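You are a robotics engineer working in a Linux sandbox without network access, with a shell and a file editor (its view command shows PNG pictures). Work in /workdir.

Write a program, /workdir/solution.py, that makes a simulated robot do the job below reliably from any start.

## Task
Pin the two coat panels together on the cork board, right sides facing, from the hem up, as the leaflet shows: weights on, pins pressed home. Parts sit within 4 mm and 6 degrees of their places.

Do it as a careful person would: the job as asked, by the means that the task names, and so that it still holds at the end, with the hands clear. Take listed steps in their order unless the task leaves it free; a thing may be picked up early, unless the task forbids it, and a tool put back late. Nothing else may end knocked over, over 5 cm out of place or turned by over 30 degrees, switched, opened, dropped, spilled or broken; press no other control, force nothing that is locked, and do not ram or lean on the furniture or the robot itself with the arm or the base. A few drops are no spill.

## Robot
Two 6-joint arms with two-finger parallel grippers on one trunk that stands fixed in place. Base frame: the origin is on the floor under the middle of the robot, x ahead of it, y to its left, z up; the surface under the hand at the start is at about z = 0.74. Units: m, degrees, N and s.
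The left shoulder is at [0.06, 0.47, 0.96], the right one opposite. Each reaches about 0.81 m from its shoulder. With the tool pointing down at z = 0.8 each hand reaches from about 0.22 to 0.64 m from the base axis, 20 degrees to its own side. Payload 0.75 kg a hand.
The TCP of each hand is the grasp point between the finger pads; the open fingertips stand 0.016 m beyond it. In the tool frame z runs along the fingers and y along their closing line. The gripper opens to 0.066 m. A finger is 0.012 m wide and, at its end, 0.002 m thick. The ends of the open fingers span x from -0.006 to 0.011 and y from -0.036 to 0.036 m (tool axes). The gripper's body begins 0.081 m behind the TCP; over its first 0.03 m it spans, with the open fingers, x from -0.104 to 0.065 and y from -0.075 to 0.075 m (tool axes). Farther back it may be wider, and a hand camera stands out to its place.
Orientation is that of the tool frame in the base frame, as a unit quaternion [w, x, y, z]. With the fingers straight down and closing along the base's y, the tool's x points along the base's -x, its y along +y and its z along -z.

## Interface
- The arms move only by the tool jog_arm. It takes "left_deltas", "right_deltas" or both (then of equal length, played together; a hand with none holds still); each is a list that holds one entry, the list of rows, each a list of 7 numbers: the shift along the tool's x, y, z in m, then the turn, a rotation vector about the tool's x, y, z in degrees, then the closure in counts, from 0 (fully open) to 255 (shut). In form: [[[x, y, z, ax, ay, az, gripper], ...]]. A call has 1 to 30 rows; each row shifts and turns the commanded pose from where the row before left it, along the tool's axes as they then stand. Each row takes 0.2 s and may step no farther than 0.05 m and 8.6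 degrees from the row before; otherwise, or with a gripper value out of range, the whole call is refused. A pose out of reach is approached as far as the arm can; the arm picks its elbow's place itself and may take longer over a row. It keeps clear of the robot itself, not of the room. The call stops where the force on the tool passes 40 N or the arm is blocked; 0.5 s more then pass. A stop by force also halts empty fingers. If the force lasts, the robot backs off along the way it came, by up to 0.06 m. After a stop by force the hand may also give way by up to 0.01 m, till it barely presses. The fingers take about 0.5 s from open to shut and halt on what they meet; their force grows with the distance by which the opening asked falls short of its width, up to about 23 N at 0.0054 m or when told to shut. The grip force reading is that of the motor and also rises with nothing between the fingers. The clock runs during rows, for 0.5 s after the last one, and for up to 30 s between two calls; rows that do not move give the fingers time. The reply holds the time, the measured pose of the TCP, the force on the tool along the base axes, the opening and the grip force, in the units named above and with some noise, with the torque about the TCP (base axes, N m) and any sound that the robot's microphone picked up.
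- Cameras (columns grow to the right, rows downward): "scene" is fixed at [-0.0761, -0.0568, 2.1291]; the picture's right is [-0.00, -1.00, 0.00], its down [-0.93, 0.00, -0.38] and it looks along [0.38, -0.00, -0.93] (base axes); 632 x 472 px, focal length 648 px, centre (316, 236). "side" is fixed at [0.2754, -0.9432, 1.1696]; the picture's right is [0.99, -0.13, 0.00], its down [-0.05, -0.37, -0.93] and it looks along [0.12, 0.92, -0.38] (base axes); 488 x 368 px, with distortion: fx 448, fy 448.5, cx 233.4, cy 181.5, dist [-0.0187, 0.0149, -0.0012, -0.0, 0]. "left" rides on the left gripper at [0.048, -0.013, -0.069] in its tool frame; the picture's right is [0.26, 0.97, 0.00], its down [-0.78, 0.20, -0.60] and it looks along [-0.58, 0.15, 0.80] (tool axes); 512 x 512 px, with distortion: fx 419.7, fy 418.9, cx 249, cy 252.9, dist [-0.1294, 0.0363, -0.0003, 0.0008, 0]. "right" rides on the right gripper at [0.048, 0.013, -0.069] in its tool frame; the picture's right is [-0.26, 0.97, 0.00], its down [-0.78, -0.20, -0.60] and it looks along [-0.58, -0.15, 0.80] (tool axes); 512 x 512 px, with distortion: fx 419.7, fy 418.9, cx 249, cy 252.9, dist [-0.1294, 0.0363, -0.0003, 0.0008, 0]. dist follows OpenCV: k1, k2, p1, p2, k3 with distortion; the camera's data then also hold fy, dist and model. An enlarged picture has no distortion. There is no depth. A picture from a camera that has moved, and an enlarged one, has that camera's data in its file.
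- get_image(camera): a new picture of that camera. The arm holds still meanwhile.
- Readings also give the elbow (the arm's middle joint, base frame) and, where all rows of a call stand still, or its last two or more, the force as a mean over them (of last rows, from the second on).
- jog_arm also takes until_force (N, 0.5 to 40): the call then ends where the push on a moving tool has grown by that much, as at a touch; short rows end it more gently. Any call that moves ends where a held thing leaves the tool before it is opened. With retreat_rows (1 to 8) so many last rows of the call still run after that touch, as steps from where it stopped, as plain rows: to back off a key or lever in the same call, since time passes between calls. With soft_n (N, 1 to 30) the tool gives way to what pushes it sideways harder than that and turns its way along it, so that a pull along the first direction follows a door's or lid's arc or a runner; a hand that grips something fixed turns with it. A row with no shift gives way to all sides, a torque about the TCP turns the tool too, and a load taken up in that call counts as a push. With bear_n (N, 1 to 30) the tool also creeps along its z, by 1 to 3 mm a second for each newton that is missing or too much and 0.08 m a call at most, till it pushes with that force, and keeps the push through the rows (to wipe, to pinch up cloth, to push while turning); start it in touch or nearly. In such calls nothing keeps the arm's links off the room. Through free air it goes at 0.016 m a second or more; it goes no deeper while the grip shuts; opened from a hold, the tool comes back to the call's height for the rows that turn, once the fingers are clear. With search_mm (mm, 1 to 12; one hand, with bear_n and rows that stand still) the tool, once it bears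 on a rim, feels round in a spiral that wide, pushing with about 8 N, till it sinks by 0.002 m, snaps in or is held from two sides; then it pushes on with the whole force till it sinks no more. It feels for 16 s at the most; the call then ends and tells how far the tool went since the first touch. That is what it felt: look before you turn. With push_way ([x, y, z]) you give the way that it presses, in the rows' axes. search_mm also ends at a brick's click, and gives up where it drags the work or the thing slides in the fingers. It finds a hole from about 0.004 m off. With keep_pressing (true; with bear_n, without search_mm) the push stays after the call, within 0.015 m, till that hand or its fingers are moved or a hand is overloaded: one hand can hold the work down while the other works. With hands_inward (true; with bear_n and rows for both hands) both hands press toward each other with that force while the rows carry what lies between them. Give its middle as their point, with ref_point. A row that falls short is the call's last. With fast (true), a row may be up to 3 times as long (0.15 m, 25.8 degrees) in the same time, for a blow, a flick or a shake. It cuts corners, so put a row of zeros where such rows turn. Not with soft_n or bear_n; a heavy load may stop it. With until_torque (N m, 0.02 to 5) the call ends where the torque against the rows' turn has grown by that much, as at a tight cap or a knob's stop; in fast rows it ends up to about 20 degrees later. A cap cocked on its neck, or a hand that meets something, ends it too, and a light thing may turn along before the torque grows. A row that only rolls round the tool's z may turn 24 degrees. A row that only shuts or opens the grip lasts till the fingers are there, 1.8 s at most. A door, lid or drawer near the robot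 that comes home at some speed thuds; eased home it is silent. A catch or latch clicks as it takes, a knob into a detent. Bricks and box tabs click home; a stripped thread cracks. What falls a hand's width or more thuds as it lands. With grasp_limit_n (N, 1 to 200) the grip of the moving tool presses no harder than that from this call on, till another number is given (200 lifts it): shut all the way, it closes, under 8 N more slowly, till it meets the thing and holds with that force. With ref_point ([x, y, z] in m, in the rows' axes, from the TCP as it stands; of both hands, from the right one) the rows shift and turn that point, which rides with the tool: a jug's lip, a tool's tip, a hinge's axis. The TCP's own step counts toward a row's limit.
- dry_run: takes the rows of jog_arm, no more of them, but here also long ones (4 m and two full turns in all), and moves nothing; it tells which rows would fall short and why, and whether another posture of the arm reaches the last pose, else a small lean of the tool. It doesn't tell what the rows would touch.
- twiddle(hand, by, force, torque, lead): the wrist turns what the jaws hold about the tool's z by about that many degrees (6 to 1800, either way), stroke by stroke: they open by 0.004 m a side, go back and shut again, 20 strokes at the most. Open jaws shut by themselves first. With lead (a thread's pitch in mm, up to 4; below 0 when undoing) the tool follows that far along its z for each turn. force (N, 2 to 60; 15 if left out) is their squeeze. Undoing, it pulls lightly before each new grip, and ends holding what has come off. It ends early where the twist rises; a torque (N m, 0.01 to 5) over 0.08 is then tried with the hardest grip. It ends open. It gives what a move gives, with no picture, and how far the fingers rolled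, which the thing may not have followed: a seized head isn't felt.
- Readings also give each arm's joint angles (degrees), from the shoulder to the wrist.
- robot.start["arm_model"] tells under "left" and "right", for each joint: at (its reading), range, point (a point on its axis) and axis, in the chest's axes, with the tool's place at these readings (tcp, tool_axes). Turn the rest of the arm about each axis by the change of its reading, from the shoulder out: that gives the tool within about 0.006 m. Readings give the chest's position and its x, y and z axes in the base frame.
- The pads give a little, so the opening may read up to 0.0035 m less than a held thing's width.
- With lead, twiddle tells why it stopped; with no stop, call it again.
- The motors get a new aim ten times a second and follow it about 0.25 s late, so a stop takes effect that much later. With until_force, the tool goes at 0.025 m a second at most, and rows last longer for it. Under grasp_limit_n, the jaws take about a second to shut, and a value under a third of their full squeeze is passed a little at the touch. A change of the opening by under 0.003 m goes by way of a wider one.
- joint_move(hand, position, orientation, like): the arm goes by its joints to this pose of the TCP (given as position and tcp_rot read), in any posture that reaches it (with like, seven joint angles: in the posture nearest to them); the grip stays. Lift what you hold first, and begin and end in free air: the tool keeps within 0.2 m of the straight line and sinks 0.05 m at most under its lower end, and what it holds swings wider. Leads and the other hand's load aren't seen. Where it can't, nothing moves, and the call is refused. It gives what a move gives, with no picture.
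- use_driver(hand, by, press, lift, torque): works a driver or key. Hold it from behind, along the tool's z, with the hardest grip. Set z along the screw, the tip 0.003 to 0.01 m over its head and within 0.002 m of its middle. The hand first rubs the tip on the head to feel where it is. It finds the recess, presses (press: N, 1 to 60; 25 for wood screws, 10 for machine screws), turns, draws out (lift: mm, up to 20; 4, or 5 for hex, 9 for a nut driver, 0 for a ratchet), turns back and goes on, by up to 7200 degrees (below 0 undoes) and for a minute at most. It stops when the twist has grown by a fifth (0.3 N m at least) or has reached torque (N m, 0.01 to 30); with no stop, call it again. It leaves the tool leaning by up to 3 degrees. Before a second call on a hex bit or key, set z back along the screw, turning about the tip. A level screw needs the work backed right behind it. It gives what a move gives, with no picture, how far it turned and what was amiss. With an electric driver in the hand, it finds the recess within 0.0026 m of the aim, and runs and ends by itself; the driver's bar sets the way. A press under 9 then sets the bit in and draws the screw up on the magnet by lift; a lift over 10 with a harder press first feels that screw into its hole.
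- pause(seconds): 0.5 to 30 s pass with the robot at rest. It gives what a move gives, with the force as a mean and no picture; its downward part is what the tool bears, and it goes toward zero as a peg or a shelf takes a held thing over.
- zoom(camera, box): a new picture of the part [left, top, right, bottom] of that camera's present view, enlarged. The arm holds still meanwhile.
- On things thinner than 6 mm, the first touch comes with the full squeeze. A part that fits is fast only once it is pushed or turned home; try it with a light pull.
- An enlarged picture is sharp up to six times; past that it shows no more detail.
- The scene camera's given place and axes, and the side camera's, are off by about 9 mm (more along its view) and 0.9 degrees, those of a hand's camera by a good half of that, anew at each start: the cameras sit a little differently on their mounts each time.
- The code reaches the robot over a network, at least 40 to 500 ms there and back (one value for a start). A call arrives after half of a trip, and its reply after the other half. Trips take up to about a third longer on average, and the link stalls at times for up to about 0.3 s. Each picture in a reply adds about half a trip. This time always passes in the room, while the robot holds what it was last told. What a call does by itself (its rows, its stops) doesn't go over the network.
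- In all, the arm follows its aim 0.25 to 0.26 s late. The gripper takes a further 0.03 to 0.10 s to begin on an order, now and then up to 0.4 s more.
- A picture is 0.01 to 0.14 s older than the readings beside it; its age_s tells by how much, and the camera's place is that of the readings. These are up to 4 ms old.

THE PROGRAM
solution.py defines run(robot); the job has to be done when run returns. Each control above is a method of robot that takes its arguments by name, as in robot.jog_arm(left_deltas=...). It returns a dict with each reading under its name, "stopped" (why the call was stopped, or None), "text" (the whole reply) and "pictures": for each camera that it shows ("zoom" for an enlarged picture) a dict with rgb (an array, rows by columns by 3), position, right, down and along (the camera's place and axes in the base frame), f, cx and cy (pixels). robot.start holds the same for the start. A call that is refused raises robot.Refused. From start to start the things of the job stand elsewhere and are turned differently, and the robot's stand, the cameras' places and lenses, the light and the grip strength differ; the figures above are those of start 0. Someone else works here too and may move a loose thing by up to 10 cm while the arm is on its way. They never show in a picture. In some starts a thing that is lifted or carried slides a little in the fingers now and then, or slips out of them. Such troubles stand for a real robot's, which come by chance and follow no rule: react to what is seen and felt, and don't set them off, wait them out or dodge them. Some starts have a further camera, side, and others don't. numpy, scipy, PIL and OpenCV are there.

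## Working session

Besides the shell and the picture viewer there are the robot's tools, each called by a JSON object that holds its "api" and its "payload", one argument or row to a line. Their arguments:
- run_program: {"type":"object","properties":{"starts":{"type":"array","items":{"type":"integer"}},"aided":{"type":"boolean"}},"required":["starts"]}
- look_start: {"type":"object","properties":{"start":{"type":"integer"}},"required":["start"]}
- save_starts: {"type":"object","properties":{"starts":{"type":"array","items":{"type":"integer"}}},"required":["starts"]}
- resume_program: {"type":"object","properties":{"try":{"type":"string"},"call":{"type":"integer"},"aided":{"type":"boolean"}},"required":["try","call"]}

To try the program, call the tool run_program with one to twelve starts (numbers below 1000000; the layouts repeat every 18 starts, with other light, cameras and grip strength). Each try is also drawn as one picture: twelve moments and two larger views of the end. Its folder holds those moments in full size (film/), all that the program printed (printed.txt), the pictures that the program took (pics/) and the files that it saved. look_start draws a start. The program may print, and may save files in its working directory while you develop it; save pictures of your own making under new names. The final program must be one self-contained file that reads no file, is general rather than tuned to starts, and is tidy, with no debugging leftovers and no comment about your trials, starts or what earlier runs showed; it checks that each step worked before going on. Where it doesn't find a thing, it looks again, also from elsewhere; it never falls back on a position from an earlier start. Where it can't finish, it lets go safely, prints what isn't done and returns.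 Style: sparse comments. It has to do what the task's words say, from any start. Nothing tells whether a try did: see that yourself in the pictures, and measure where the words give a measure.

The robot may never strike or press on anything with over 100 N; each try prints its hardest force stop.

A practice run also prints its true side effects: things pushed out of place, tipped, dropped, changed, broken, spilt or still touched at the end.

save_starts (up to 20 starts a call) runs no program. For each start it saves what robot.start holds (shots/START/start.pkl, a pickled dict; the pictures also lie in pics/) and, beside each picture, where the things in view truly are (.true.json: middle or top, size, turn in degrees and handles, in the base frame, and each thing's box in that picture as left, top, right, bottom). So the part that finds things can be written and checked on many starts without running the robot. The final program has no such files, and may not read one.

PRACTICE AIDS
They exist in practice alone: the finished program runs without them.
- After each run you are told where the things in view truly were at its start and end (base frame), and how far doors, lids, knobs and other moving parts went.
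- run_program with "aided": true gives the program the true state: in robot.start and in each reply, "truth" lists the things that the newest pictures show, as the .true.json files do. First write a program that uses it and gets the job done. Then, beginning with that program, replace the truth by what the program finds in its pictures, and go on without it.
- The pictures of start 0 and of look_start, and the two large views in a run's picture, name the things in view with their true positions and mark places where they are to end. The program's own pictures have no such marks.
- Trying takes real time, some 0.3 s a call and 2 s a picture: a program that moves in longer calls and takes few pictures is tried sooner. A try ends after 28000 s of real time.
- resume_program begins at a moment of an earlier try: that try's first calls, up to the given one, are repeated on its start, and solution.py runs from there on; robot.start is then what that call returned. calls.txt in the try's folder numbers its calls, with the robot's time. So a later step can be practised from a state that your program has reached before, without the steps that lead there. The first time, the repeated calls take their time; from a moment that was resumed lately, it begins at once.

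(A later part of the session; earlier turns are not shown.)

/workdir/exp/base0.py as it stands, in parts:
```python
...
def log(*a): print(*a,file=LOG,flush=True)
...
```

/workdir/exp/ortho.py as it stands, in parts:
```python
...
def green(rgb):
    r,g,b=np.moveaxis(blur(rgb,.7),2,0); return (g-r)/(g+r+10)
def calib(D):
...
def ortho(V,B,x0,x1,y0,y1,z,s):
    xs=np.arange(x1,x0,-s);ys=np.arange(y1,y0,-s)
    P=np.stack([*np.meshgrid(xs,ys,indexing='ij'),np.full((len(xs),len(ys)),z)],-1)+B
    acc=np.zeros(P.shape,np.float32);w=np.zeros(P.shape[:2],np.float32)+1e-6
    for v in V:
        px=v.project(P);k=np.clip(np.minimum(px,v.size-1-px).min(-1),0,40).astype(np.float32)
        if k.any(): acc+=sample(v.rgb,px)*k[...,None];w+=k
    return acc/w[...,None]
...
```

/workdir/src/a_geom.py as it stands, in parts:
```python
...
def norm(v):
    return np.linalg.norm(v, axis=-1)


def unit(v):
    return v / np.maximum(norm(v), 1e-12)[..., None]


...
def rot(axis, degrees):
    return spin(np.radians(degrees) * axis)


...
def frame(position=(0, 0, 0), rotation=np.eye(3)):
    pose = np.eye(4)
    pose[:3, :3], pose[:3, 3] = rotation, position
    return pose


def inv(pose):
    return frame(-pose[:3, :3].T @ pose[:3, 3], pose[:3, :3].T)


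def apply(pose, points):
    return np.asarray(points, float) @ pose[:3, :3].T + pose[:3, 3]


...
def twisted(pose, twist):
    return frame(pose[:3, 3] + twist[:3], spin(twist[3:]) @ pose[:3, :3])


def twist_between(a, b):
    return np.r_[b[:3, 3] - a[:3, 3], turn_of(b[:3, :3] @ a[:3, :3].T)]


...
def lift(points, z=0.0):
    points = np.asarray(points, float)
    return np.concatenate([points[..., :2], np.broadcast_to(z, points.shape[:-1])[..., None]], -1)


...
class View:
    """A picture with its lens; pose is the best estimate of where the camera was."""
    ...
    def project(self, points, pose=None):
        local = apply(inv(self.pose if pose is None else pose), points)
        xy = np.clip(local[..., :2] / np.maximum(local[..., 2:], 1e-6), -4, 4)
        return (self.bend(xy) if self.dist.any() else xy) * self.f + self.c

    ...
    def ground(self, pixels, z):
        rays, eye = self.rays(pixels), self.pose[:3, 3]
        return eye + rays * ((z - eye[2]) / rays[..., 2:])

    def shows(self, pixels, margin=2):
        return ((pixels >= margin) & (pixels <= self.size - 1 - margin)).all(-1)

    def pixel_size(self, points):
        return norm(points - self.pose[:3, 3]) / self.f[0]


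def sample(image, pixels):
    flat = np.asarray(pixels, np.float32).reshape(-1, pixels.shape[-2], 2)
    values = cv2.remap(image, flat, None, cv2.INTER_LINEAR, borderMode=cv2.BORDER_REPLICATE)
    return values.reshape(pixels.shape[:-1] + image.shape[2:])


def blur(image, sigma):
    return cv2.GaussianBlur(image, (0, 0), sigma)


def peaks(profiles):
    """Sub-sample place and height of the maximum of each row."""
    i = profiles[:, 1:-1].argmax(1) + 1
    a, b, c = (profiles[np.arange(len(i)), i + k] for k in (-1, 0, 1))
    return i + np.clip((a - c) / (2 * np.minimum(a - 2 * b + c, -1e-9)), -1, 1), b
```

View /workdir/tmp/a.png

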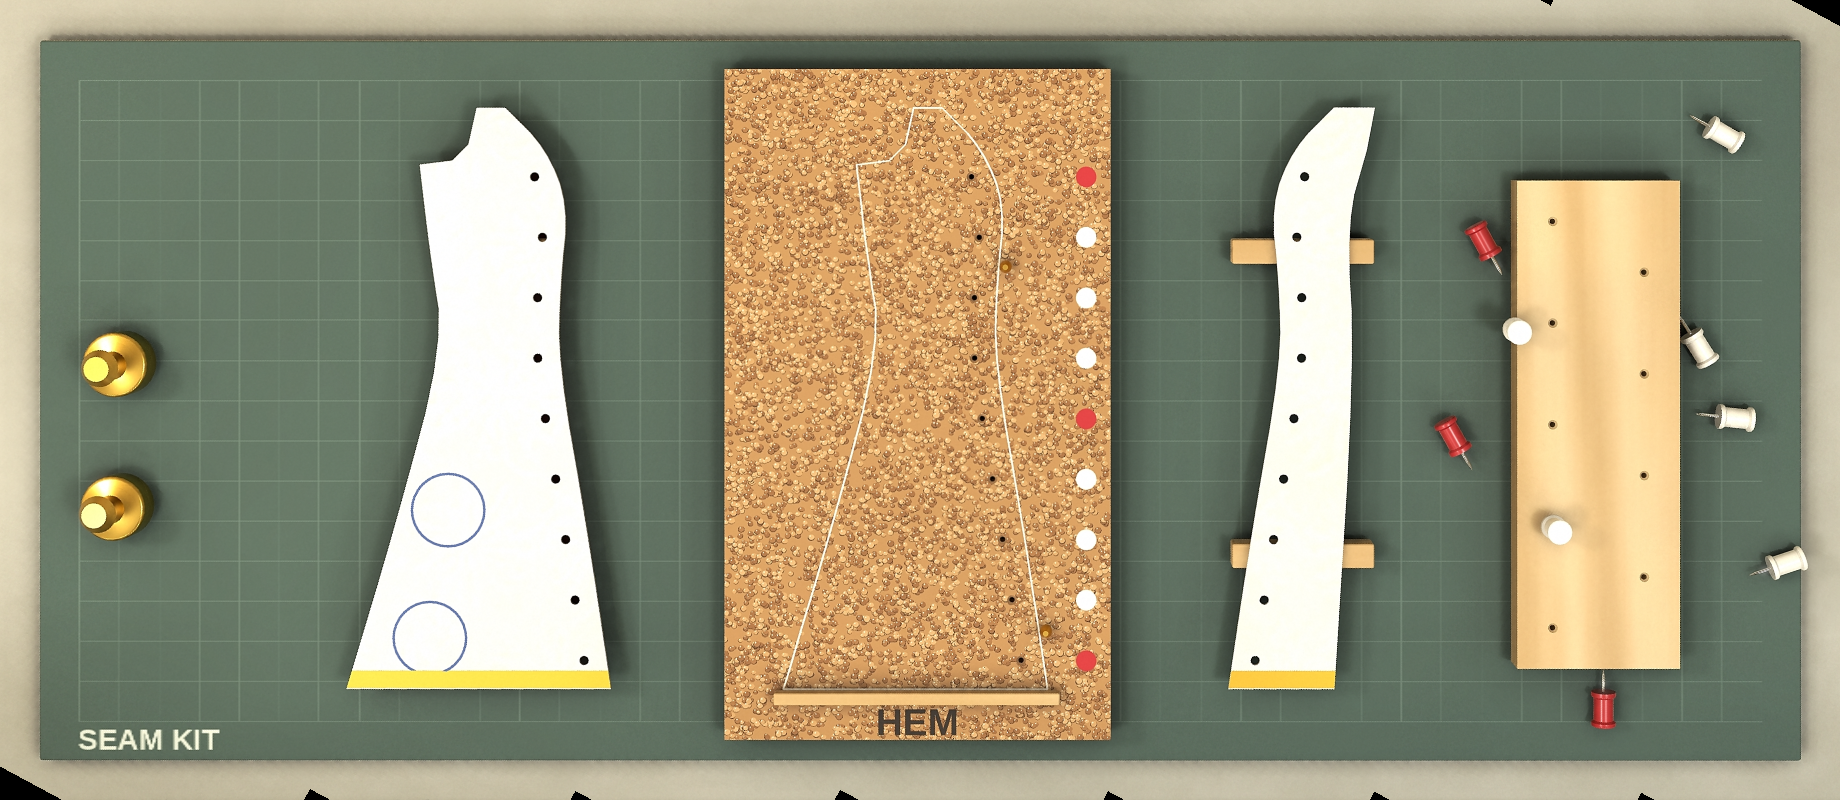

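```bash
cd /workdir; cat > exp/reg.py <<'E'
import sys,time; sys.path.insert(0,'exp')
from ortho import *
TEXEL=.0005
def detail(grey):
    g=np.log(grey+8); return np.clip(blur(g,.8)-blur(g,4),-.25,.25)
def is_mat(rgb):
    return green(rgb)>.035
class Surface:
    def __init__(s,half,z,step,patch):
        s.n=np.round(np.array(half)/TEXEL).astype(int);s.patch=patch
        ij=np.moveaxis(np.mgrid[-s.n[0]:s.n[0]+1,-s.n[1]:s.n[1]+1],0,-1)
        s.z=z;s.points=lift(ij*TEXEL,z);s.step=step
def match(view,S,pose,reach,minscore):
    C=lift(S.cells*TEXEL,S.z);W=apply(pose,C);d=unit(view.pose[:3,3]-W)
    ok=view.shows(view.project(W),8)&(view.pixel_size(W)/np.maximum(d[:,2],1e-3)<.0016)
    if not ok.any(): return np.zeros((0,3)),np.zeros((0,2))
    cells=S.cells[ok];r=int(reach/TEXEL);h=S.patch;lo=cells.min(0)-r-h;hi=cells.max(0)+r+h
    ij=np.moveaxis(np.mgrid[lo[0]:hi[0]+1,lo[1]:hi[1]+1],0,-1)
    px=view.project(apply(pose,lift(ij*TEXEL,S.z)))
    sg=.4*TEXEL/view.pixel_size(W[ok]).min()
    rgb=sample(blur(view.rgb,max(sg,.3)),px);m=view.shows(px,0)
    if S.mat: m&=is_mat(rgb)
    m=cv2.erode(m.astype(np.uint8),np.ones((5,5))).astype(np.float32)
    g=np.log(rgb.mean(2)+8)*m
    img=np.clip(blur(g,.8)/(blur(m,.8)+1e-4)-blur(g,4)/(blur(m,4)+1e-4),-S.clip,S.clip)*m
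    A=[];Bq=[]
    for c in cells:
        i,j=c-lo;a,b=c+S.n
        if m[i-h:i+h+1,j-h:j+h+1].mean()<.75: continue
        sc=cv2.matchTemplate(img[i-r-h:i+r+h+1,j-r-h:j+r+h+1],S.tex[a-h:a+h+1,b-h:b+h+1],cv2.TM_CCOEFF_NORMED)
        u,v=np.unravel_index(sc.argmax(),sc.shape)
        if sc[u,v]<minscore or min(u,v)==0 or max(u,v)==2*r: continue
        A.append(c);Bq.append(c-r+peaks(np.array([sc[:,v],sc[u]]))[0])
    if not A: return np.zeros((0,3)),np.zeros((0,2))
    return apply(pose,lift(np.array(A)*TEXEL,S.z)),view.project(apply(pose,lift(np.array(Bq)*TEXEL,S.z)))
def cells(a,b): return np.array([(i,j) for i in a for j in b])
MAT=Surface((.18,.44),.749,40,18);MAT.cells=cells(range(-320,321,40),range(-840,841,40));MAT.mat=True;MAT.clip=.06
t=np.zeros(MAT.points.shape[:2],np.float32);t[40:-40:40,40:-40]=1;t[40:-40,40:-40:40]=1;MAT.tex=blur(t,1)-blur(t,4)
def solve(views_obs,given,pose):
    def res(x):
        p=twisted(given,x);return np.r_[np.concatenate([(v.project(P,p)-px).ravel() for v,P,px in views_obs])/.4,x[:3]/.02,x[3:]/.1]
    r=least_squares(res,twist_between(given,pose),loss='cauchy',f_scale=2,x_scale=.01)
    return twisted(given,r.x),r
def setup(s):
    D=pickle.load(open(f'runs/006_start{s}/data.pkl','rb'));B,V=calib(D)
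    for it in range(2):
        obs=[(v,*match(v,MAT,frame(B),.003,.4)) for v in V]
        pose,r=solve(obs,V[0].given,V[0].pose)
        for v in V:v.pose=pose
    print(' grid cal',r.x[:3]*1000,np.degrees(r.x[3:]),len(r.fun)//2,np.median(abs(r.fun))*.4)
    return D,B,V
if __name__=='__main__':
  for s in(0,9,14):
    D,B,V=setup(s)
    K=Surface((.165,.095),.773,32,16);K.cells=cells(range(-312,313,39),range(-172,173,43));K.mat=False;K.clip=.25
    K.tex=detail(ortho(V,B,-.16525,.165,-.09525,.095,.773,TEXEL)[::-1,::-1].mean(2))
    out=[]
    for k,d in enumerate(D['hand']):
        v=View(d['pic']);t0=time.time()
        P,px=match(v,K,frame(B),.045,.45)
        if len(P)<8: continue
        Kc=np.array([[v.f[0],0,v.c[0]],[0,v.f[1],v.c[1]],[0,0,1]])
        H,inl=cv2.findHomography(P[:,:2]*1000,v.ground(px,.773)[:,:2]*1000,cv2.RANSAC,1.0)
        if inl is None or inl.sum()<10: continue
        inl=inl.ravel()>0
        r=least_squares(lambda x:np.r_[(v.project(P[inl],twisted(v.given,x))-px[inl]).ravel(),x[:3]/.02,x[3:]/.1],np.zeros(6),x_scale=.01);v.pose=twisted(v.given,r.x)
        for it in range(2):
            a=match(v,K,frame(B),.003,.5);b=match(v,MAT,frame(B),.004,.4)
            v.pose,r=solve([(v,*a),(v,*b)],v.given,v.pose)
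        sd=np.sqrt(np.diag(np.linalg.inv(r.jac.T@r.jac)))
        if k%9==0:print(k,d['h'],inl.sum(),len(a[0]),len(b[0]),r.x[:3]*1000,np.degrees(r.x[3:]),'res',np.median(abs(r.fun)*.4).round(2),sd[:3]*1000,round(time.time()-t0,1))
        out.append(dict(h=d['h'],given=v.given,true=v.pose,r=d['r'],q=d['q'],k=k,sd=sd,qprev=D['hand'][k-1]['q']))
    pickle.dump(out,open(f'tmp/cal{s}.pkl','wb'));print(len(out))
E
python3 exp/reg.py
```

```text
cam err [-13.21  -3.98   8.21] [-0.03 -0.06  0.33] res mm 0.29798823651728396 [0. 0. 0. 0. 0.]
 grid cal [-4.34 -4.66  9.04] [-0.    0.26  0.35] 630 0.1745925994154902
0 right 84 94 8 [-2.94  4.18 19.05] [ 1.3   2.7  -1.99] res 0.06 [0.15 0.18 0.18] 0.9
9 right 89 94 15 [-7.62 -1.79 18.43] [ 1.62  2.53 -3.  ] res 0.07 [0.13 0.22 0.18] 0.6
18 right 29 57 0 [ 7.62 -6.68 19.67] [ 1.57  2.28 -2.82] res 0.04 [0.27 0.23 0.12] 0.4
27 right 21 44 1 [ 8.39 -5.14 18.08] [ 1.58  2.1  -2.3 ] res 0.04 [0.24 0.3  0.26] 0.4
36 right 21 49 17 [-0.77 -8.16 18.28] [ 1.48  1.78 -3.01] res 0.1 [0.36 0.2  0.23] 0.6
54 right 67 75 49 [-4.81  0.83 20.81] [ 1.65  2.2  -2.92] res 0.22 [0.2  0.29 0.25] 0.6
63 left 79 79 20 [-4.04  3.15 11.21] [-0.09 -0.27  1.76] res 0.07 [0.23 0.15 0.16] 0.5
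72 left 84 91 10 [-1.98  2.21 11.44] [-0.03 -0.3   1.7 ] res 0.05 [0.17 0.12 0.11] 0.7
81 left 70 73 6 [-2.1   0.63 12.67] [ 0.1  -0.58  1.59] res 0.07 [0.24 0.16 0.23] 0.5
69
cam err [  4.04 -14.79   4.9 ] [ 0.19  0.44 -0.07] res mm 0.31191082355158656 [0. 0. 0. 0. 0.]
 grid cal [ 5.75 -7.11  1.05] [-0.16  0.54 -0.01] 769 0.3027204805925976
0 right 98 99 13 [6.24 5.77 4.53] [-1.12 -1.54  4.87] res 0.07 [0.21 0.18 0.17] 0.6
9 right 63 65 16 [-1.94  3.13  2.77] [-1.19 -2.51  4.93] res 0.21 [0.26 0.24 0.08] 0.4
18 right 105 109 2 [7.33 2.   3.26] [-1.28 -1.26  4.94] res 0.05 [0.11 0.19 0.15] 0.9
27 right 92 90 13 [5.72 6.61 5.09] [-1.38 -2.55  4.46] res 0.06 [0.23 0.19 0.16] 0.6
63 left 81 81 15 [3.14 7.3  6.75] [-1.04  3.78 -1.29] res 0.17 [0.25 0.24 0.14] 0.6
72 left 89 91 5 [4.8  9.41 5.76] [ 0.72  3.04 -0.35] res 0.04 [0.15 0.18 0.07] 0.6
81 left 20 19 16 [-2.62  7.18  4.54] [0.61 1.61 1.67] res 0.77 [0.4  0.62 0.24] 0.6
64
cam err [6.66 0.34 2.73] [-0.35 -0.42 -0.92] res mm 0.1896110297748277 [0. 0. 0. 0. 0.]
 grid cal [ 4.9  -0.44  1.14] [-0.31 -0.51 -0.92] 639 0.3216541451164119
0 right 105 107 10 [-0.49 12.09  5.05] [-1.37 -1.66 -1.56] res 0.05 [0.18 0.2  0.17] 0.7
9 right 61 63 9 [ 6.2   4.74 -5.12] [-3.26 -0.51 -1.16] res 0.05 [0.17 0.25 0.06] 0.5
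18 right 109 111 2 [ 7.27 11.16  3.28] [-1.27 -2.01 -1.57] res 0.04 [0.11 0.17 0.15] 0.7
27 right 54 55 11 [-7.83  2.56  5.93] [-0.68 -2.25 -1.57] res 0.16 [0.33 0.24 0.15] 0.4
45 right 33 31 10 [10.25  6.75  4.17] [-0.91 -2.24 -1.58] res 0.19 [0.34 0.56 0.41] 0.4
63 left 69 71 0 [6.34 5.22 0.76] [0.8  2.53 1.26] res 0.03 [0.14 0.18 0.13] 0.5
72 left 51 53 9 [9.21 9.06 0.56] [1.07 1.3  2.2 ] res 0.09 [0.25 0.18 0.1 ] 0.4
81 left 26 27 9 [ 3.27 -1.56 -2.38] [-0.66  2.98  0.86] res 0.13 [0.64 0.52 0.32] 0.4
65
```

```bash
cd /workdir; cat > exp/grid.py <<'E'
import sys; sys.path.insert(0,'exp')
from reg import *
S=[]
for s in(0,9,14):
    D,B,V=setup(s)
    P=[];E=[]
    for v in V:
        p,px=match(v,MAT,frame(B),.003,.5)
        if len(p):P.append(p-B);E.append(v.ground(px,.749)-p)
    P=np.concatenate(P)*1000;E=np.concatenate(E)*1000
    print(' x',np.array([np.median(E[abs(P[:,0]-x)<1,0]) for x in range(-160,161,20)]))
    print(' y',np.array([np.median(E[abs(P[:,1]-x)<1,1]) if (abs(P[:,1]-x)<1).any() else 0 for x in range(-420,421,20)]))
    sc=.0002
    def spots(y0,y1,z,dark=True,r=2):
        o=ortho(V,B,-.15,.15,y0,y1,z,sc);g=o.mean(2)
        m=g<.45*cv2.medianBlur(g.astype(np.uint8),61)
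        n,l,st,c=cv2.connectedComponentsWithStats(m.astype(np.uint8))
        return np.array([[150-c[i][1]*.2,y1*1000-c[i][0]*.2,2*np.sqrt(st[i,4]/np.pi)*.2] for i in range(1,n) if 70<st[i,4]<500 and abs(st[i,2]-st[i,3])<4])[::-1]
    print(spots(-.06,-.02,.773).T);print(spots(.155,.195,.765).T);print(spots(-.2,-.16,.765).T)
    o=ortho(V,B,-.15,.15,-.092,-.07,.773,sc);m=(o[...,2]>.75*o[...,0])|(o[...,1]<.42*o[...,0])
    n,l,st,c=cv2.connectedComponentsWithStats(cv2.morphologyEx(m.astype(np.uint8),cv2.MORPH_OPEN,np.ones((5,5))))
    print('dots',np.array([[150-c[i][1]*.2,-70-c[i][0]*.2,2*np.sqrt(st[i,4]/np.pi)*.2] for i in range(1,n) if st[i,4]>1000])[::-1].T)
E
python3 exp/grid.py
```

```text
cam err [-13.21  -3.98   8.21] [-0.03 -0.06  0.33] res mm 0.29798823651728396 [0. 0. 0. 0. 0.]
 grid cal [-4.34 -4.66  9.04] [-0.    0.26  0.35] 630 0.1745925994154902
 x [-0.03 -0.04  0.   -0.02  0.01 -0.01 -0.01 -0.02 -0.04 -0.07  0.41 -0.03 -0.02  0.    0.01  0.   -0.02]
 y [ 0.45  0.12 -0.11 -0.37  0.29  0.04 -0.15 -0.21  0.16 -0.03 -0.29  1.02  0.14 -0.08 -0.31  0.33  0.    0.    0.    0.    0.    0.    0.    0.    0.    0.    0.    0.04 -0.16 -0.46  0.18 -0.01 -0.27
  0.13  0.12 -0.1   0.51  0.29  0.04 -0.19 -0.49  0.18 -0.05]
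[[-128.38  -98.84  -69.28  -39.7   -10.17   19.37   48.91   78.42  108.03]
 [ -50.48  -46.06  -41.48  -36.54  -31.46  -27.74  -27.7   -30.04  -26.23]
 [   2.52    2.41    2.43    2.47    2.5     2.49    2.46    2.52    2.44]]
[[-125.79  -96.04  -66.32  -36.58   -6.83   22.92   52.66   82.41  112.14]
 [ 164.31  168.76  173.39  178.32  183.39  187.11  187.22  184.83  188.68]
 [   4.2     4.2     4.17    4.18    4.16    4.14    4.15    4.14    4.14]]
[[-125.86  -96.12  -66.37  -36.63   -6.88   22.91   52.64   82.38   81.83  112.11]
 [-165.9  -170.33 -174.97 -179.87 -184.94 -188.72 -188.83 -186.45 -173.3  -190.26]
 [   4.12    4.08    4.1     4.06    4.06    4.06    4.04    4.02    4.08    3.98]]
dots [[-128.2   -98.5   -69.    -39.31   -9.82   19.82   49.31   78.97  108.5 ]
 [ -82.46  -82.45  -82.44  -82.41  -82.42  -82.44  -82.45  -82.43  -82.45]
 [   9.7     9.87    9.84    9.88    9.66    9.83    9.84    9.83    9.6 ]]
cam err [  4.04 -14.79   4.9 ] [ 0.19  0.44 -0.07] res mm 0.31191082355158656 [0. 0. 0. 0. 0.]
 grid cal [ 5.75 -7.11  1.05] [-0.16  0.54 -0.01] 769 0.3027204805925976
 x [-0.01 -0.01  0.    0.01  0.02  0.02  0.   -0.01 -0.02 -0.05  0.4  -0.04 -0.02 -0.03 -0.01 -0.01 -0.  ]
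 y [ 0.28  0.03 -0.23 -0.43  0.2  -0.02 -0.2  -0.47  0.17 -0.03 -0.23  0.4   0.13 -0.07 -0.31  0.33  0.    0.    0.    0.    0.    0.    0.    0.    0.    0.    0.    0.08 -0.14 -0.37  0.22 -0.02 -0.24
  0.61  0.14 -0.11  0.5   0.26  0.   -0.23 -0.51  0.12 -0.11]
[[-123.42  -93.98  -64.4   -34.92   -5.47   24.04   53.52   83.    112.5 ]
 [ -48.86  -44.47  -39.8   -34.95  -29.88  -26.17  -26.09  -28.42  -24.61]
 [   2.45    2.33    2.38    2.43    2.45    2.45    2.44    2.42    2.44]]
[[-125.76  -96.03  -66.29  -36.55   -6.86   22.89   52.64   82.41  112.11]
 [ 164.32  168.77  173.4   178.31  183.38  187.16  187.25  184.88  188.71]
 [   4.07    4.09    4.04    4.07    4.09    4.11    4.11    4.09    4.1 ]]
[[-125.82  -96.05  -66.34  -36.56   -6.85   22.95   52.7    67.58   82.48  112.23]
 [-165.84 -170.27 -174.92 -179.85 -184.89 -188.65 -188.77 -174.33 -186.37 -190.21]
 [   3.98    3.93    3.97    3.97    3.93    3.93    3.98    4.01    3.94    3.95]]
dots [[-123.78  -94.17  -64.75  -35.1    -5.66   23.96   53.38   82.97  112.46]
 [ -80.95  -80.96  -80.96  -80.91  -80.92  -80.91  -80.91  -80.9   -80.93]
 [   9.49    9.83    9.84    9.89    9.51    9.86    9.86    9.82    9.49]]
cam err [6.66 0.34 2.73] [-0.35 -0.42 -0.92] res mm 0.1896110297748277 [0. 0. 0. 0. 0.]
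 grid cal [ 4.9  -0.44  1.14] [-0.31 -0.51 -0.92] 639 0.3216541451164119
 x [-0.05 -0.05 -0.01  0.    0.01  0.01 -0.01 -0.01 -0.03 -0.04  0.42 -0.03 -0.01  0.01  0.02  0.01 -0.02]
 y [ 0.33  0.06 -0.16 -0.44  0.22  0.01 -0.19 -0.43  0.17 -0.05 -0.27  0.25  0.12 -0.09 -0.32  0.34  0.    0.    0.    0.    0.    0.    0.    0.    0.    0.    0.    0.06 -0.16 -0.45  0.25 -0.   -0.26
  0.46  0.12 -0.12  0.5   0.27  0.01 -0.22 -0.49  0.14 -0.09]
[[-123.72  -94.2   -64.7   -35.23   -5.72   23.8    53.29   82.76  112.36]
 [ -50.92  -46.49  -41.9   -37.01  -31.95  -28.23  -28.16  -30.48  -26.71]
 [   2.56    2.53    2.51    2.53    2.55    2.56    2.54    2.56    2.54]]
[[-125.79  -96.06  -66.3   -36.53   -6.8    22.95   52.69   82.43  112.16]
 [ 164.27  168.72  173.36  178.28  183.33  187.12  187.2   184.87  188.7 ]
 [   4.34    4.3     4.32    4.33    4.35    4.34    4.31    4.28    4.3 ]]
[[-125.77  -96.04  -66.3   -36.54   -6.8    22.94   52.72   82.48  112.22]
 [-165.86 -170.3  -174.96 -179.91 -184.98 -188.72 -188.82 -186.41 -190.27]
 [   4.26    4.28    4.34    4.31    4.31    4.33    4.32    4.31    4.35]]
dots [[-124.03  -94.41  -64.98  -35.39   -5.91   23.68   53.12   82.79  112.28]
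 [ -82.75  -82.75  -82.75  -82.73  -82.73  -82.73  -82.75  -82.76  -82.77]
 [   9.71   10.1    10.11   10.12    9.69   10.07   10.14   10.11    9.69]]
```

```bash
cd /workdir; sed -i 's/\.773/.764/g' exp/*.py; cat > exp/geo.py <<'E'
import sys; sys.path.insert(0,'exp')
from reg import *
sc=.0002
R={}
for s in(0,9,14):
    D,B,V=setup(s)
    def spots(y0,y1,z):
        o=ortho(V,B,-.15,.15,y0,y1,z,sc);g=o.mean(2)
        m=g<.45*cv2.medianBlur(g.astype(np.uint8),61)
        n,l,st,c=cv2.connectedComponentsWithStats(m.astype(np.uint8))
        return np.array([[150-c[i][1]*.2,y1*1000-c[i][0]*.2] for i in range(1,n) if 70<st[i,4]<500 and abs(st[i,2]-st[i,3])<4 and st[i,4]>.7*st[i,2]*st[i,3]])[::-1]
    H=spots(-.06,-.02,.764);print(H.T)
    if s==9:
        off=(spots(.155,.195,.765)-H).mean(0);print('side off',off)
        offn=(spots(-.2,-.16,.765)-H*[1,-1]).mean(0);print('narrow off',offn)
        for name,y0,y1,o_,sg in(('side',.14,.3,off,1),('narrow',-.235,-.14,offn,-1)):
            o=ortho(V,B,-.16,.16,y0,y1,.765,sc);m=(o[...,2]>165)|((o[...,0]>150)&(np.arange(len(o))[:,None]>1400))
            c=max(cv2.findContours(m.astype(np.uint8),0,1)[0],key=len);c=cv2.approxPolyDP(c,1.3,True)[:,0]
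            p=(np.c_[160-c[:,1]*.2,y1*1000-c[:,0]*.2]-o_)*[1,sg];print(name,[tuple(map(float,q)) for q in p.round(1)])
            M=cv2.moments(p.astype(np.float32));print('com',M['m10']/M['m00'],M['m01']/M['m00'],M['m00'])
        o=ortho(V,B,-.16,.16,.14,.3,.765,sc);ii,jj=np.nonzero((o[...,2]>o[...,1]+3)&(o[...,2]>80));p=np.c_[160-ii*.2,300-jj*.2]-off
        for c in((-52,16),(-115,25)):
            q=p[abs(norm(p-c)-18)<2.5];print('ring',least_squares(lambda x:norm(q-x[:2])-x[2],[*c,18],loss='cauchy').x)
    R[s]=ortho(V,B,-.17,.17,-.1,.1,.764,.0004)
    if s==14: R['b']=ortho(V,B,-.17,.17,-.42,-.14,.764,.0004)
cv2.imwrite('tmp/a.png',np.hstack([R[0],R[9],R['b']]).astype(np.uint8)[...,::-1])
E
python3 exp/geo.py | grep -v cam; python3 exp/reg.py | tail -4
```

```text
 grid cal [-4.34 -4.66  9.04] [-0.    0.26  0.35] 630 0.17400932047442552
[[-125.81  -96.07  -66.31  -36.53   -6.81   22.91   52.67   82.38  112.2 ]
 [ -50.68  -46.22  -41.57  -36.66  -31.51  -27.8   -27.73  -30.08  -26.27]]
 grid cal [ 5.75 -7.11  1.04] [-0.16  0.54 -0.01] 769 0.30206209889098545
[[-125.87  -96.14  -66.31   -6.85   22.9    52.67   82.35  112.12]
 [ -50.69  -46.22  -41.53  -31.51  -27.77  -27.68  -30.05  -26.17]]
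63 left 67 74 12 [ 4.78  6.87 -7.18] [0.63 2.51 1.24] res 0.09 [0.13 0.15 0.12] 0.6
72 left 54 53 8 [ 8.31  9.78 -6.58] [1.33 1.6  2.14] res 0.08 [0.24 0.16 0.08] 0.4
81 left 28 28 19 [ 1.8   0.77 -8.94] [-0.49  2.93  1.01] res 0.2 [0.44 0.32 0.27] 0.4
66Traceback (most recent call last):
  File "/workdir/exp/geo.py", line 14, in <module>
    off=(spots(.155,.195,.765)-H).mean(0);print('side off',off)
         ~~~~~~~~~~~~~~~~~~~~~^~
ValueError: operands could not be broadcast together with shapes (9,2) (8,2) 
```

View /workdir/tmp/a.png

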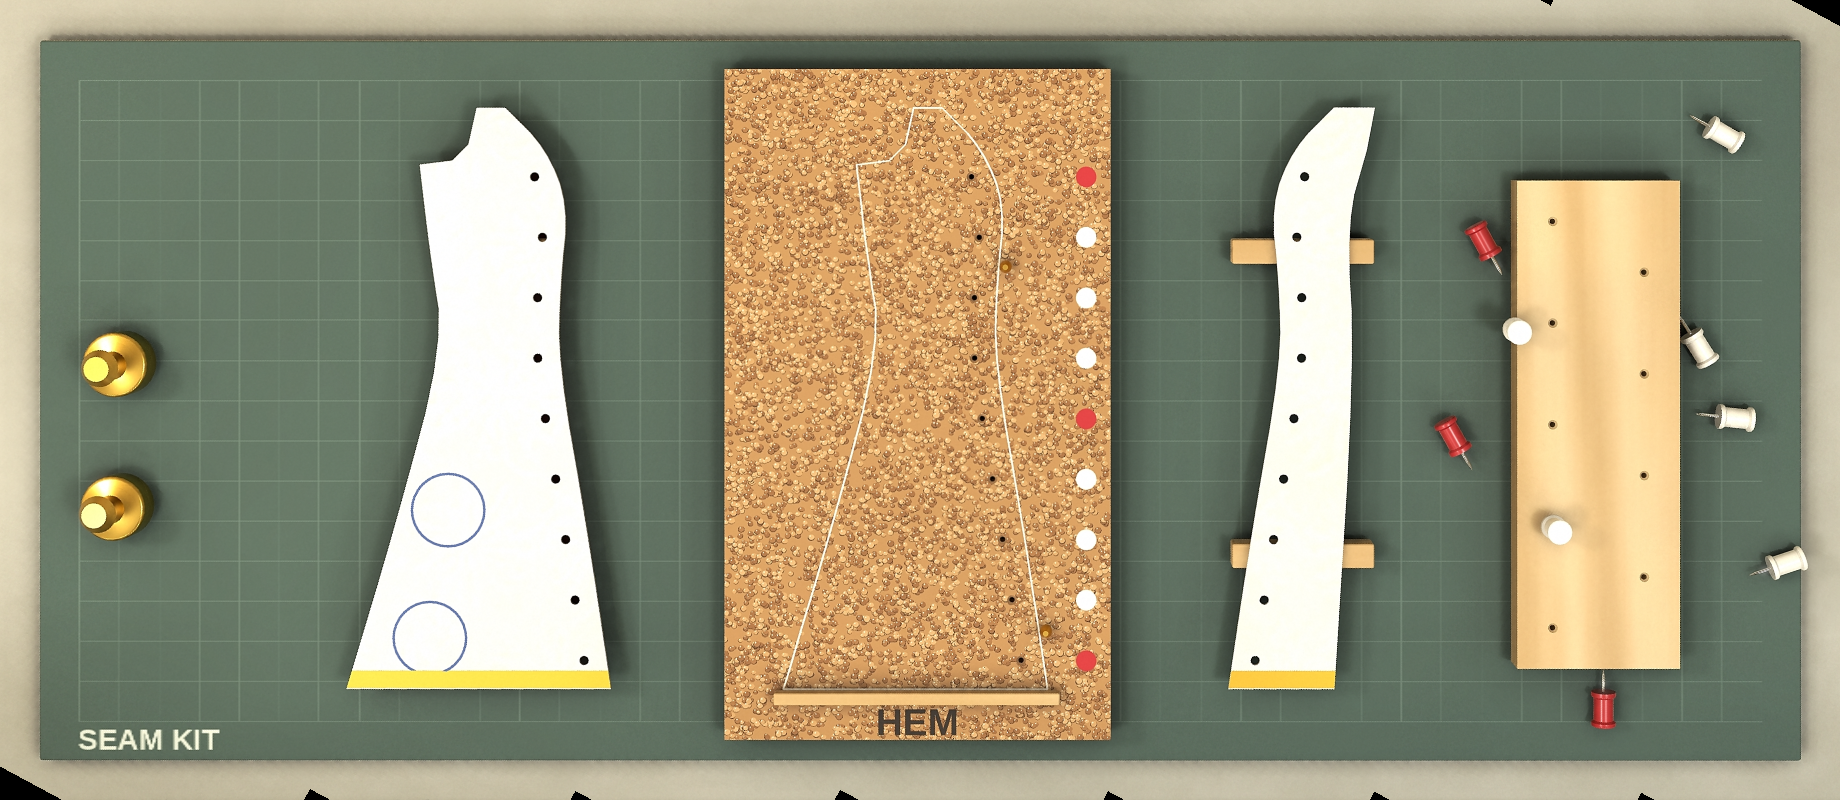

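```bash
cd /workdir; sed -i 's/    H=spots(-.06,-.02,.764);print(H.T)/    if s==0:H=spots(-.06,-.02,.764)/' exp/geo.py; python3 exp/geo.py | grep -v ca[ml]
cat > exp/fit.py <<'E'
import sys,pickle; sys.path.insert(0,'src')
from a_geom import *
np.set_printoptions(precision=2,suppress=True,linewidth=200)
SH={'left':np.array([.06,.47,.96]),'right':np.array([.06,-.47,.96])}
L1,L2,L3,BEND=.30594,.3,.1998,11.31
SIGN={'left':np.array([-1,1,1,-1,1,-1.]),'right':np.ones(6)}
def joints(r,h): return np.delete(np.array(r[h+'_joint angles']),2)*SIGN[h]
def chain(h,q):
    R1=rot(Z,q[0]);E=SH[h]+R1@rot(Y,q[1]+BEND)[:,2]*L1
    Rf=R1@rot(Y,q[1]+q[2]);W=E+Rf[:,2]*L2
    R5=Rf@rot(Z,q[3]);R=R5@rot(Y,q[4])@rot(Z,q[5])
    return W+R[:,2]*L3,R,np.array([SH[h],SH[h],E,W,W,W]),np.array([[0,0,1],R1[:,1],R1[:,1],Rf[:,2],R5[:,1],R[:,2]])
def cols(d,kinds):
    h=d['h'];q=joints(d['r'],h);p,R,pts,ax=chain(h,q);c=d['given'][:3,3]
    J=np.r_[np.cross(ax,c-pts).T,ax.T]
    m=[(0.8,(pts[1]+pts[2])/2,2),(0.75,(pts[2]+pts[3])/2,3),(0.75,pts[3]+R@[-.01,0,.09],6)]
    tau=sum(np.where(np.arange(6)<n,(np.cross(x-pts,-Z*9.8*w)*ax).sum(1),0) for w,x,n in m)
    out={}
    out['base']=np.block([[np.eye(3),np.cross(np.eye(3),c-SH[h]).T],[np.zeros((3,3)),np.eye(3)]])
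    out['cam']=np.block([[R,np.zeros((3,3))],[np.zeros((3,3)),R]])
    out['off']=J[:,1:5];out['sag']=(J*tau)[:,1:];out['play']=(J*np.tanh(tau/.03))[:,3:];out['dir']=J*np.sign(d['q']-d['qprev'])
    out['len']=np.r_[np.array([unit(pts[2]-pts[1]),ax[3]]).T,np.zeros((3,2))]
    out['scale']=J*np.radians(q)
    out['tcprot']=np.r_[np.cross(np.eye(3),c-p).T,np.eye(3)]
    return [out[k] for k in kinds]
if __name__=='__main__':
 for s in(0,9,14):
    D=pickle.load(open(f'tmp/cal{s}.pkl','rb'))
    for h in('right',):
        E=[d for d in D if d['h']==h]
        print(s,h,len(E),'fk mismatch',np.std([chain(h,joints(d['r'],h))[0]-d['r'][h+'_position'] for d in E],0)*1000,np.mean([chain(h,joints(d['r'],h))[0]-d['r'][h+'_position'] for d in E],0)*1000)
        w=np.r_[[1000]*3,[200]*3]
        b0=['base','cam','off']
        for kinds in(b0[:2],b0,b0+['sag'],b0+['tcprot'],b0+['sag','tcprot'],b0+['sag','play'],b0+['sag','dir'],b0+['sag','len'],b0+['sag','scale']):
            A=np.vstack([np.hstack(cols(d,kinds))*w[:,None] for d in E]);b=np.concatenate([twist_between(d['given'],d['true'])*w for d in E])
            x=np.linalg.solve(A.T@A+np.eye(A.shape[1])*30,A.T@b);r=(A@x-b).reshape(-1,6)
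            print('  ',kinds[2:],r.std(0)*np.r_[1,1,1,[57.3/200]*3])
            if kinds[3:] in (['sag','tcprot'],['sag','play']):
                i=0
                for k,c in zip(kinds,cols(E[0],kinds)): print('       ',k,x[i:i+c.shape[1]]*1000);i+=c.shape[1]
E
python3 exp/fit.py
```

```text
side off [ -0.01 214.96]
narrow off [   0.01 -216.48]
side [(146.0, 1.6), (144.8, 2.4), (128.2, 6.0), (120.0, 14.0), (119.0, 20.6), (119.2, 21.2), (118.8, 22.0), (118.0, 30.0), (117.6, 30.2), (113.2, 29.4), (103.6, 28.6), (100.8, 28.0), (100.0, 28.2), (95.8, 27.4), (95.2, 27.6), (91.0, 26.8), (79.2, 25.6), (46.4, 20.6), (33.0, 20.8), (16.6, 22.8), (-8.4, 28.2), (-51.6, 40.0), (-89.2, 50.8), (-139.4, 66.2), (-139.8, 66.0), (-139.8, -63.6), (-120.4, -61.0), (-119.0, -60.4), (-70.2, -53.2), (-9.8, -42.8), (8.2, -40.2), (21.0, -38.8), (33.6, -38.0), (45.8, -38.2), (64.8, -39.2), (83.4, -41.2), (93.4, -41.2), (101.0, -40.4), (109.2, -38.4), (113.8, -36.6), (122.6, -32.2), (128.4, -28.4), (132.8, -24.8), (146.0, -11.6)]
com -22.448072320398296 -4.773718077975133 22152.319143967616
narrow [(146.0, 8.1), (146.0, -11.9), (133.6, -24.3), (128.2, -28.7), (123.2, -31.9), (116.4, -35.5), (108.8, -38.5), (101.4, -40.3), (92.6, -41.3), (83.0, -41.1), (66.8, -39.3), (44.6, -38.1), (35.0, -37.9), (21.4, -38.7), (-7.0, -42.3), (-62.8, -51.9), (-120.0, -60.5), (-120.2, -61.1), (-123.6, -61.7), (-126.8, -61.9), (-136.4, -63.7), (-139.2, -63.9), (-139.8, -63.5), (-140.0, -16.3), (-139.8, -11.7), (-122.0, -10.5), (-119.4, -10.7), (-46.6, -5.9), (-7.0, -3.9), (23.2, -3.1), (47.8, -3.3), (60.8, -4.3), (80.8, -4.5), (91.0, -3.9), (103.4, -2.1), (125.2, 4.3)]
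com -8.94146300060039 -25.558072557936292 11435.859768548002
ring [-51.82  16.23  17.79]
ring [-114.78   25.22   17.78]
0 right 45 fk mismatch [0.28 0.24 0.27] [ 0.24  0.2  -0.29]
   [] [1.45 1.47 3.28 0.42 0.38 0.54]
   ['off'] [0.37 0.66 0.34 0.16 0.1  0.06]
   ['off', 'sag'] [0.38 0.65 0.34 0.14 0.1  0.06]
   ['off', 'tcprot'] [0.34 0.64 0.33 0.16 0.09 0.07]
   ['off', 'sag', 'tcprot'] [0.36 0.63 0.34 0.13 0.1  0.07]
        base [  2.54  -0.34   0.08 -11.58  18.51 -17.01]
        cam [  5.     4.41 -12.84   0.3    1.49  17.93]
        off [-13.93  -5.15  43.46  14.21]
        sag [ -0.3   -0.68 -10.47  -8.33 -61.78]
        tcprot [ 4.84 -2.04  3.8 ]
   ['off', 'sag', 'play'] [0.38 0.64 0.34 0.14 0.1  0.06]
        base [  2.9   -1.43  -1.99  -6.92  16.36 -15.38]
        cam [  4.94   4.41 -12.79   0.39   1.57  15.94]
        off [-15.53  -6.2   43.59  14.02]
        sag [  0.06  -0.56 -13.36  -8.1   -0.41]
        play [  0.57   0.2  -14.81]
   ['off', 'sag', 'dir'] [0.38 0.64 0.32 0.14 0.1  0.06]
   ['off', 'sag', 'len'] [0.42 0.53 0.37 0.14 0.1  0.07]
   ['off', 'sag', 'scale'] [0.42 0.53 0.34 0.14 0.1  0.07]
9 right 44 fk mismatch [0.23 0.29 0.27] [ 0.27  0.28 -0.26]
   [] [0.79 1.04 1.62 0.39 0.26 0.24]
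   ['off'] [0.29 0.88 0.63 0.21 0.12 0.04]
   ['off', 'sag'] [0.31 0.85 0.58 0.2  0.14 0.05]
   ['off', 'tcprot'] [0.28 0.87 0.63 0.21 0.12 0.05]
   ['off', 'sag', 'tcprot'] [0.31 0.85 0.61 0.19 0.13 0.04]
        base [  3.68   0.63   1.14 -22.11  16.23  11.2 ]
        cam [ -2.43  -1.88   1.59  12.08  -0.76 -71.68]
        off [-20.74   0.68 -23.95   3.45]
        sag [ -0.34   0.25 -12.88  -4.47  30.47]
        tcprot [ 3.9  -2.8  -1.23]
   ['off', 'sag', 'play'] [0.31 0.84 0.58 0.2  0.14 0.05]
        base [  3.29   0.33  -1.18 -19.11  13.14  10.86]
        cam [ -2.49  -1.87   1.54  12.02  -0.69 -70.96]
        off [-22.89  -2.26 -23.3    3.57]
        sag [  0.01   0.93 -16.17  -2.09   0.16]
        play [ 0.66 -0.66  5.5 ]
   ['off', 'sag', 'dir'] [0.31 0.85 0.56 0.19 0.13 0.05]
   ['off', 'sag', 'len'] [0.38 0.66 0.58 0.18 0.13 0.05]
   ['off', 'sag', 'scale'] [0.4  0.69 0.57 0.18 0.12 0.06]
14 right 43 fk mismatch [0.3  0.23 0.33] [ 0.2   0.28 -0.37]
   [] [1.49 1.23 3.55 0.59 0.42 0.43]
   ['off'] [0.24 0.77 0.59 0.2  0.1  0.05]
   ['off', 'sag'] [0.26 0.73 0.56 0.17 0.12 0.06]
   ['off', 'tcprot'] [0.23 0.76 0.6  0.2  0.09 0.04]
   ['off', 'sag', 'tcprot'] [0.26 0.72 0.58 0.17 0.11 0.05]
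        base [  3.34   2.73   0.27 -23.83  18.9   16.52]
        cam [-8.02  5.89  1.5  -0.95 -3.13 47.88]
        off [-22.99   2.02 -46.89   7.91]
        sag [ -0.35  -1.59 -13.97  -1.67   3.96]
        tcprot [ 4.09  1.24 -1.31]
   ['off', 'sag', 'play'] [0.26 0.72 0.55 0.17 0.12 0.06]
        base [  3.3    2.4   -0.76 -21.32  19.1   16.11]
        cam [-8.05  5.92  1.55 -1.07 -3.15 48.5 ]
        off [-24.03  -3.18 -45.37   7.71]
        sag [ -0.21  -0.07 -16.     0.61   0.  ]
        play [ 0.38 -0.78  0.08]
   ['off', 'sag', 'dir'] [0.25 0.75 0.54 0.16 0.12 0.05]
   ['off', 'sag', 'len'] [0.33 0.56 0.56 0.16 0.12 0.06]
   ['off', 'sag', 'scale'] [0.35 0.61 0.53 0.16 0.12 0.04]
```

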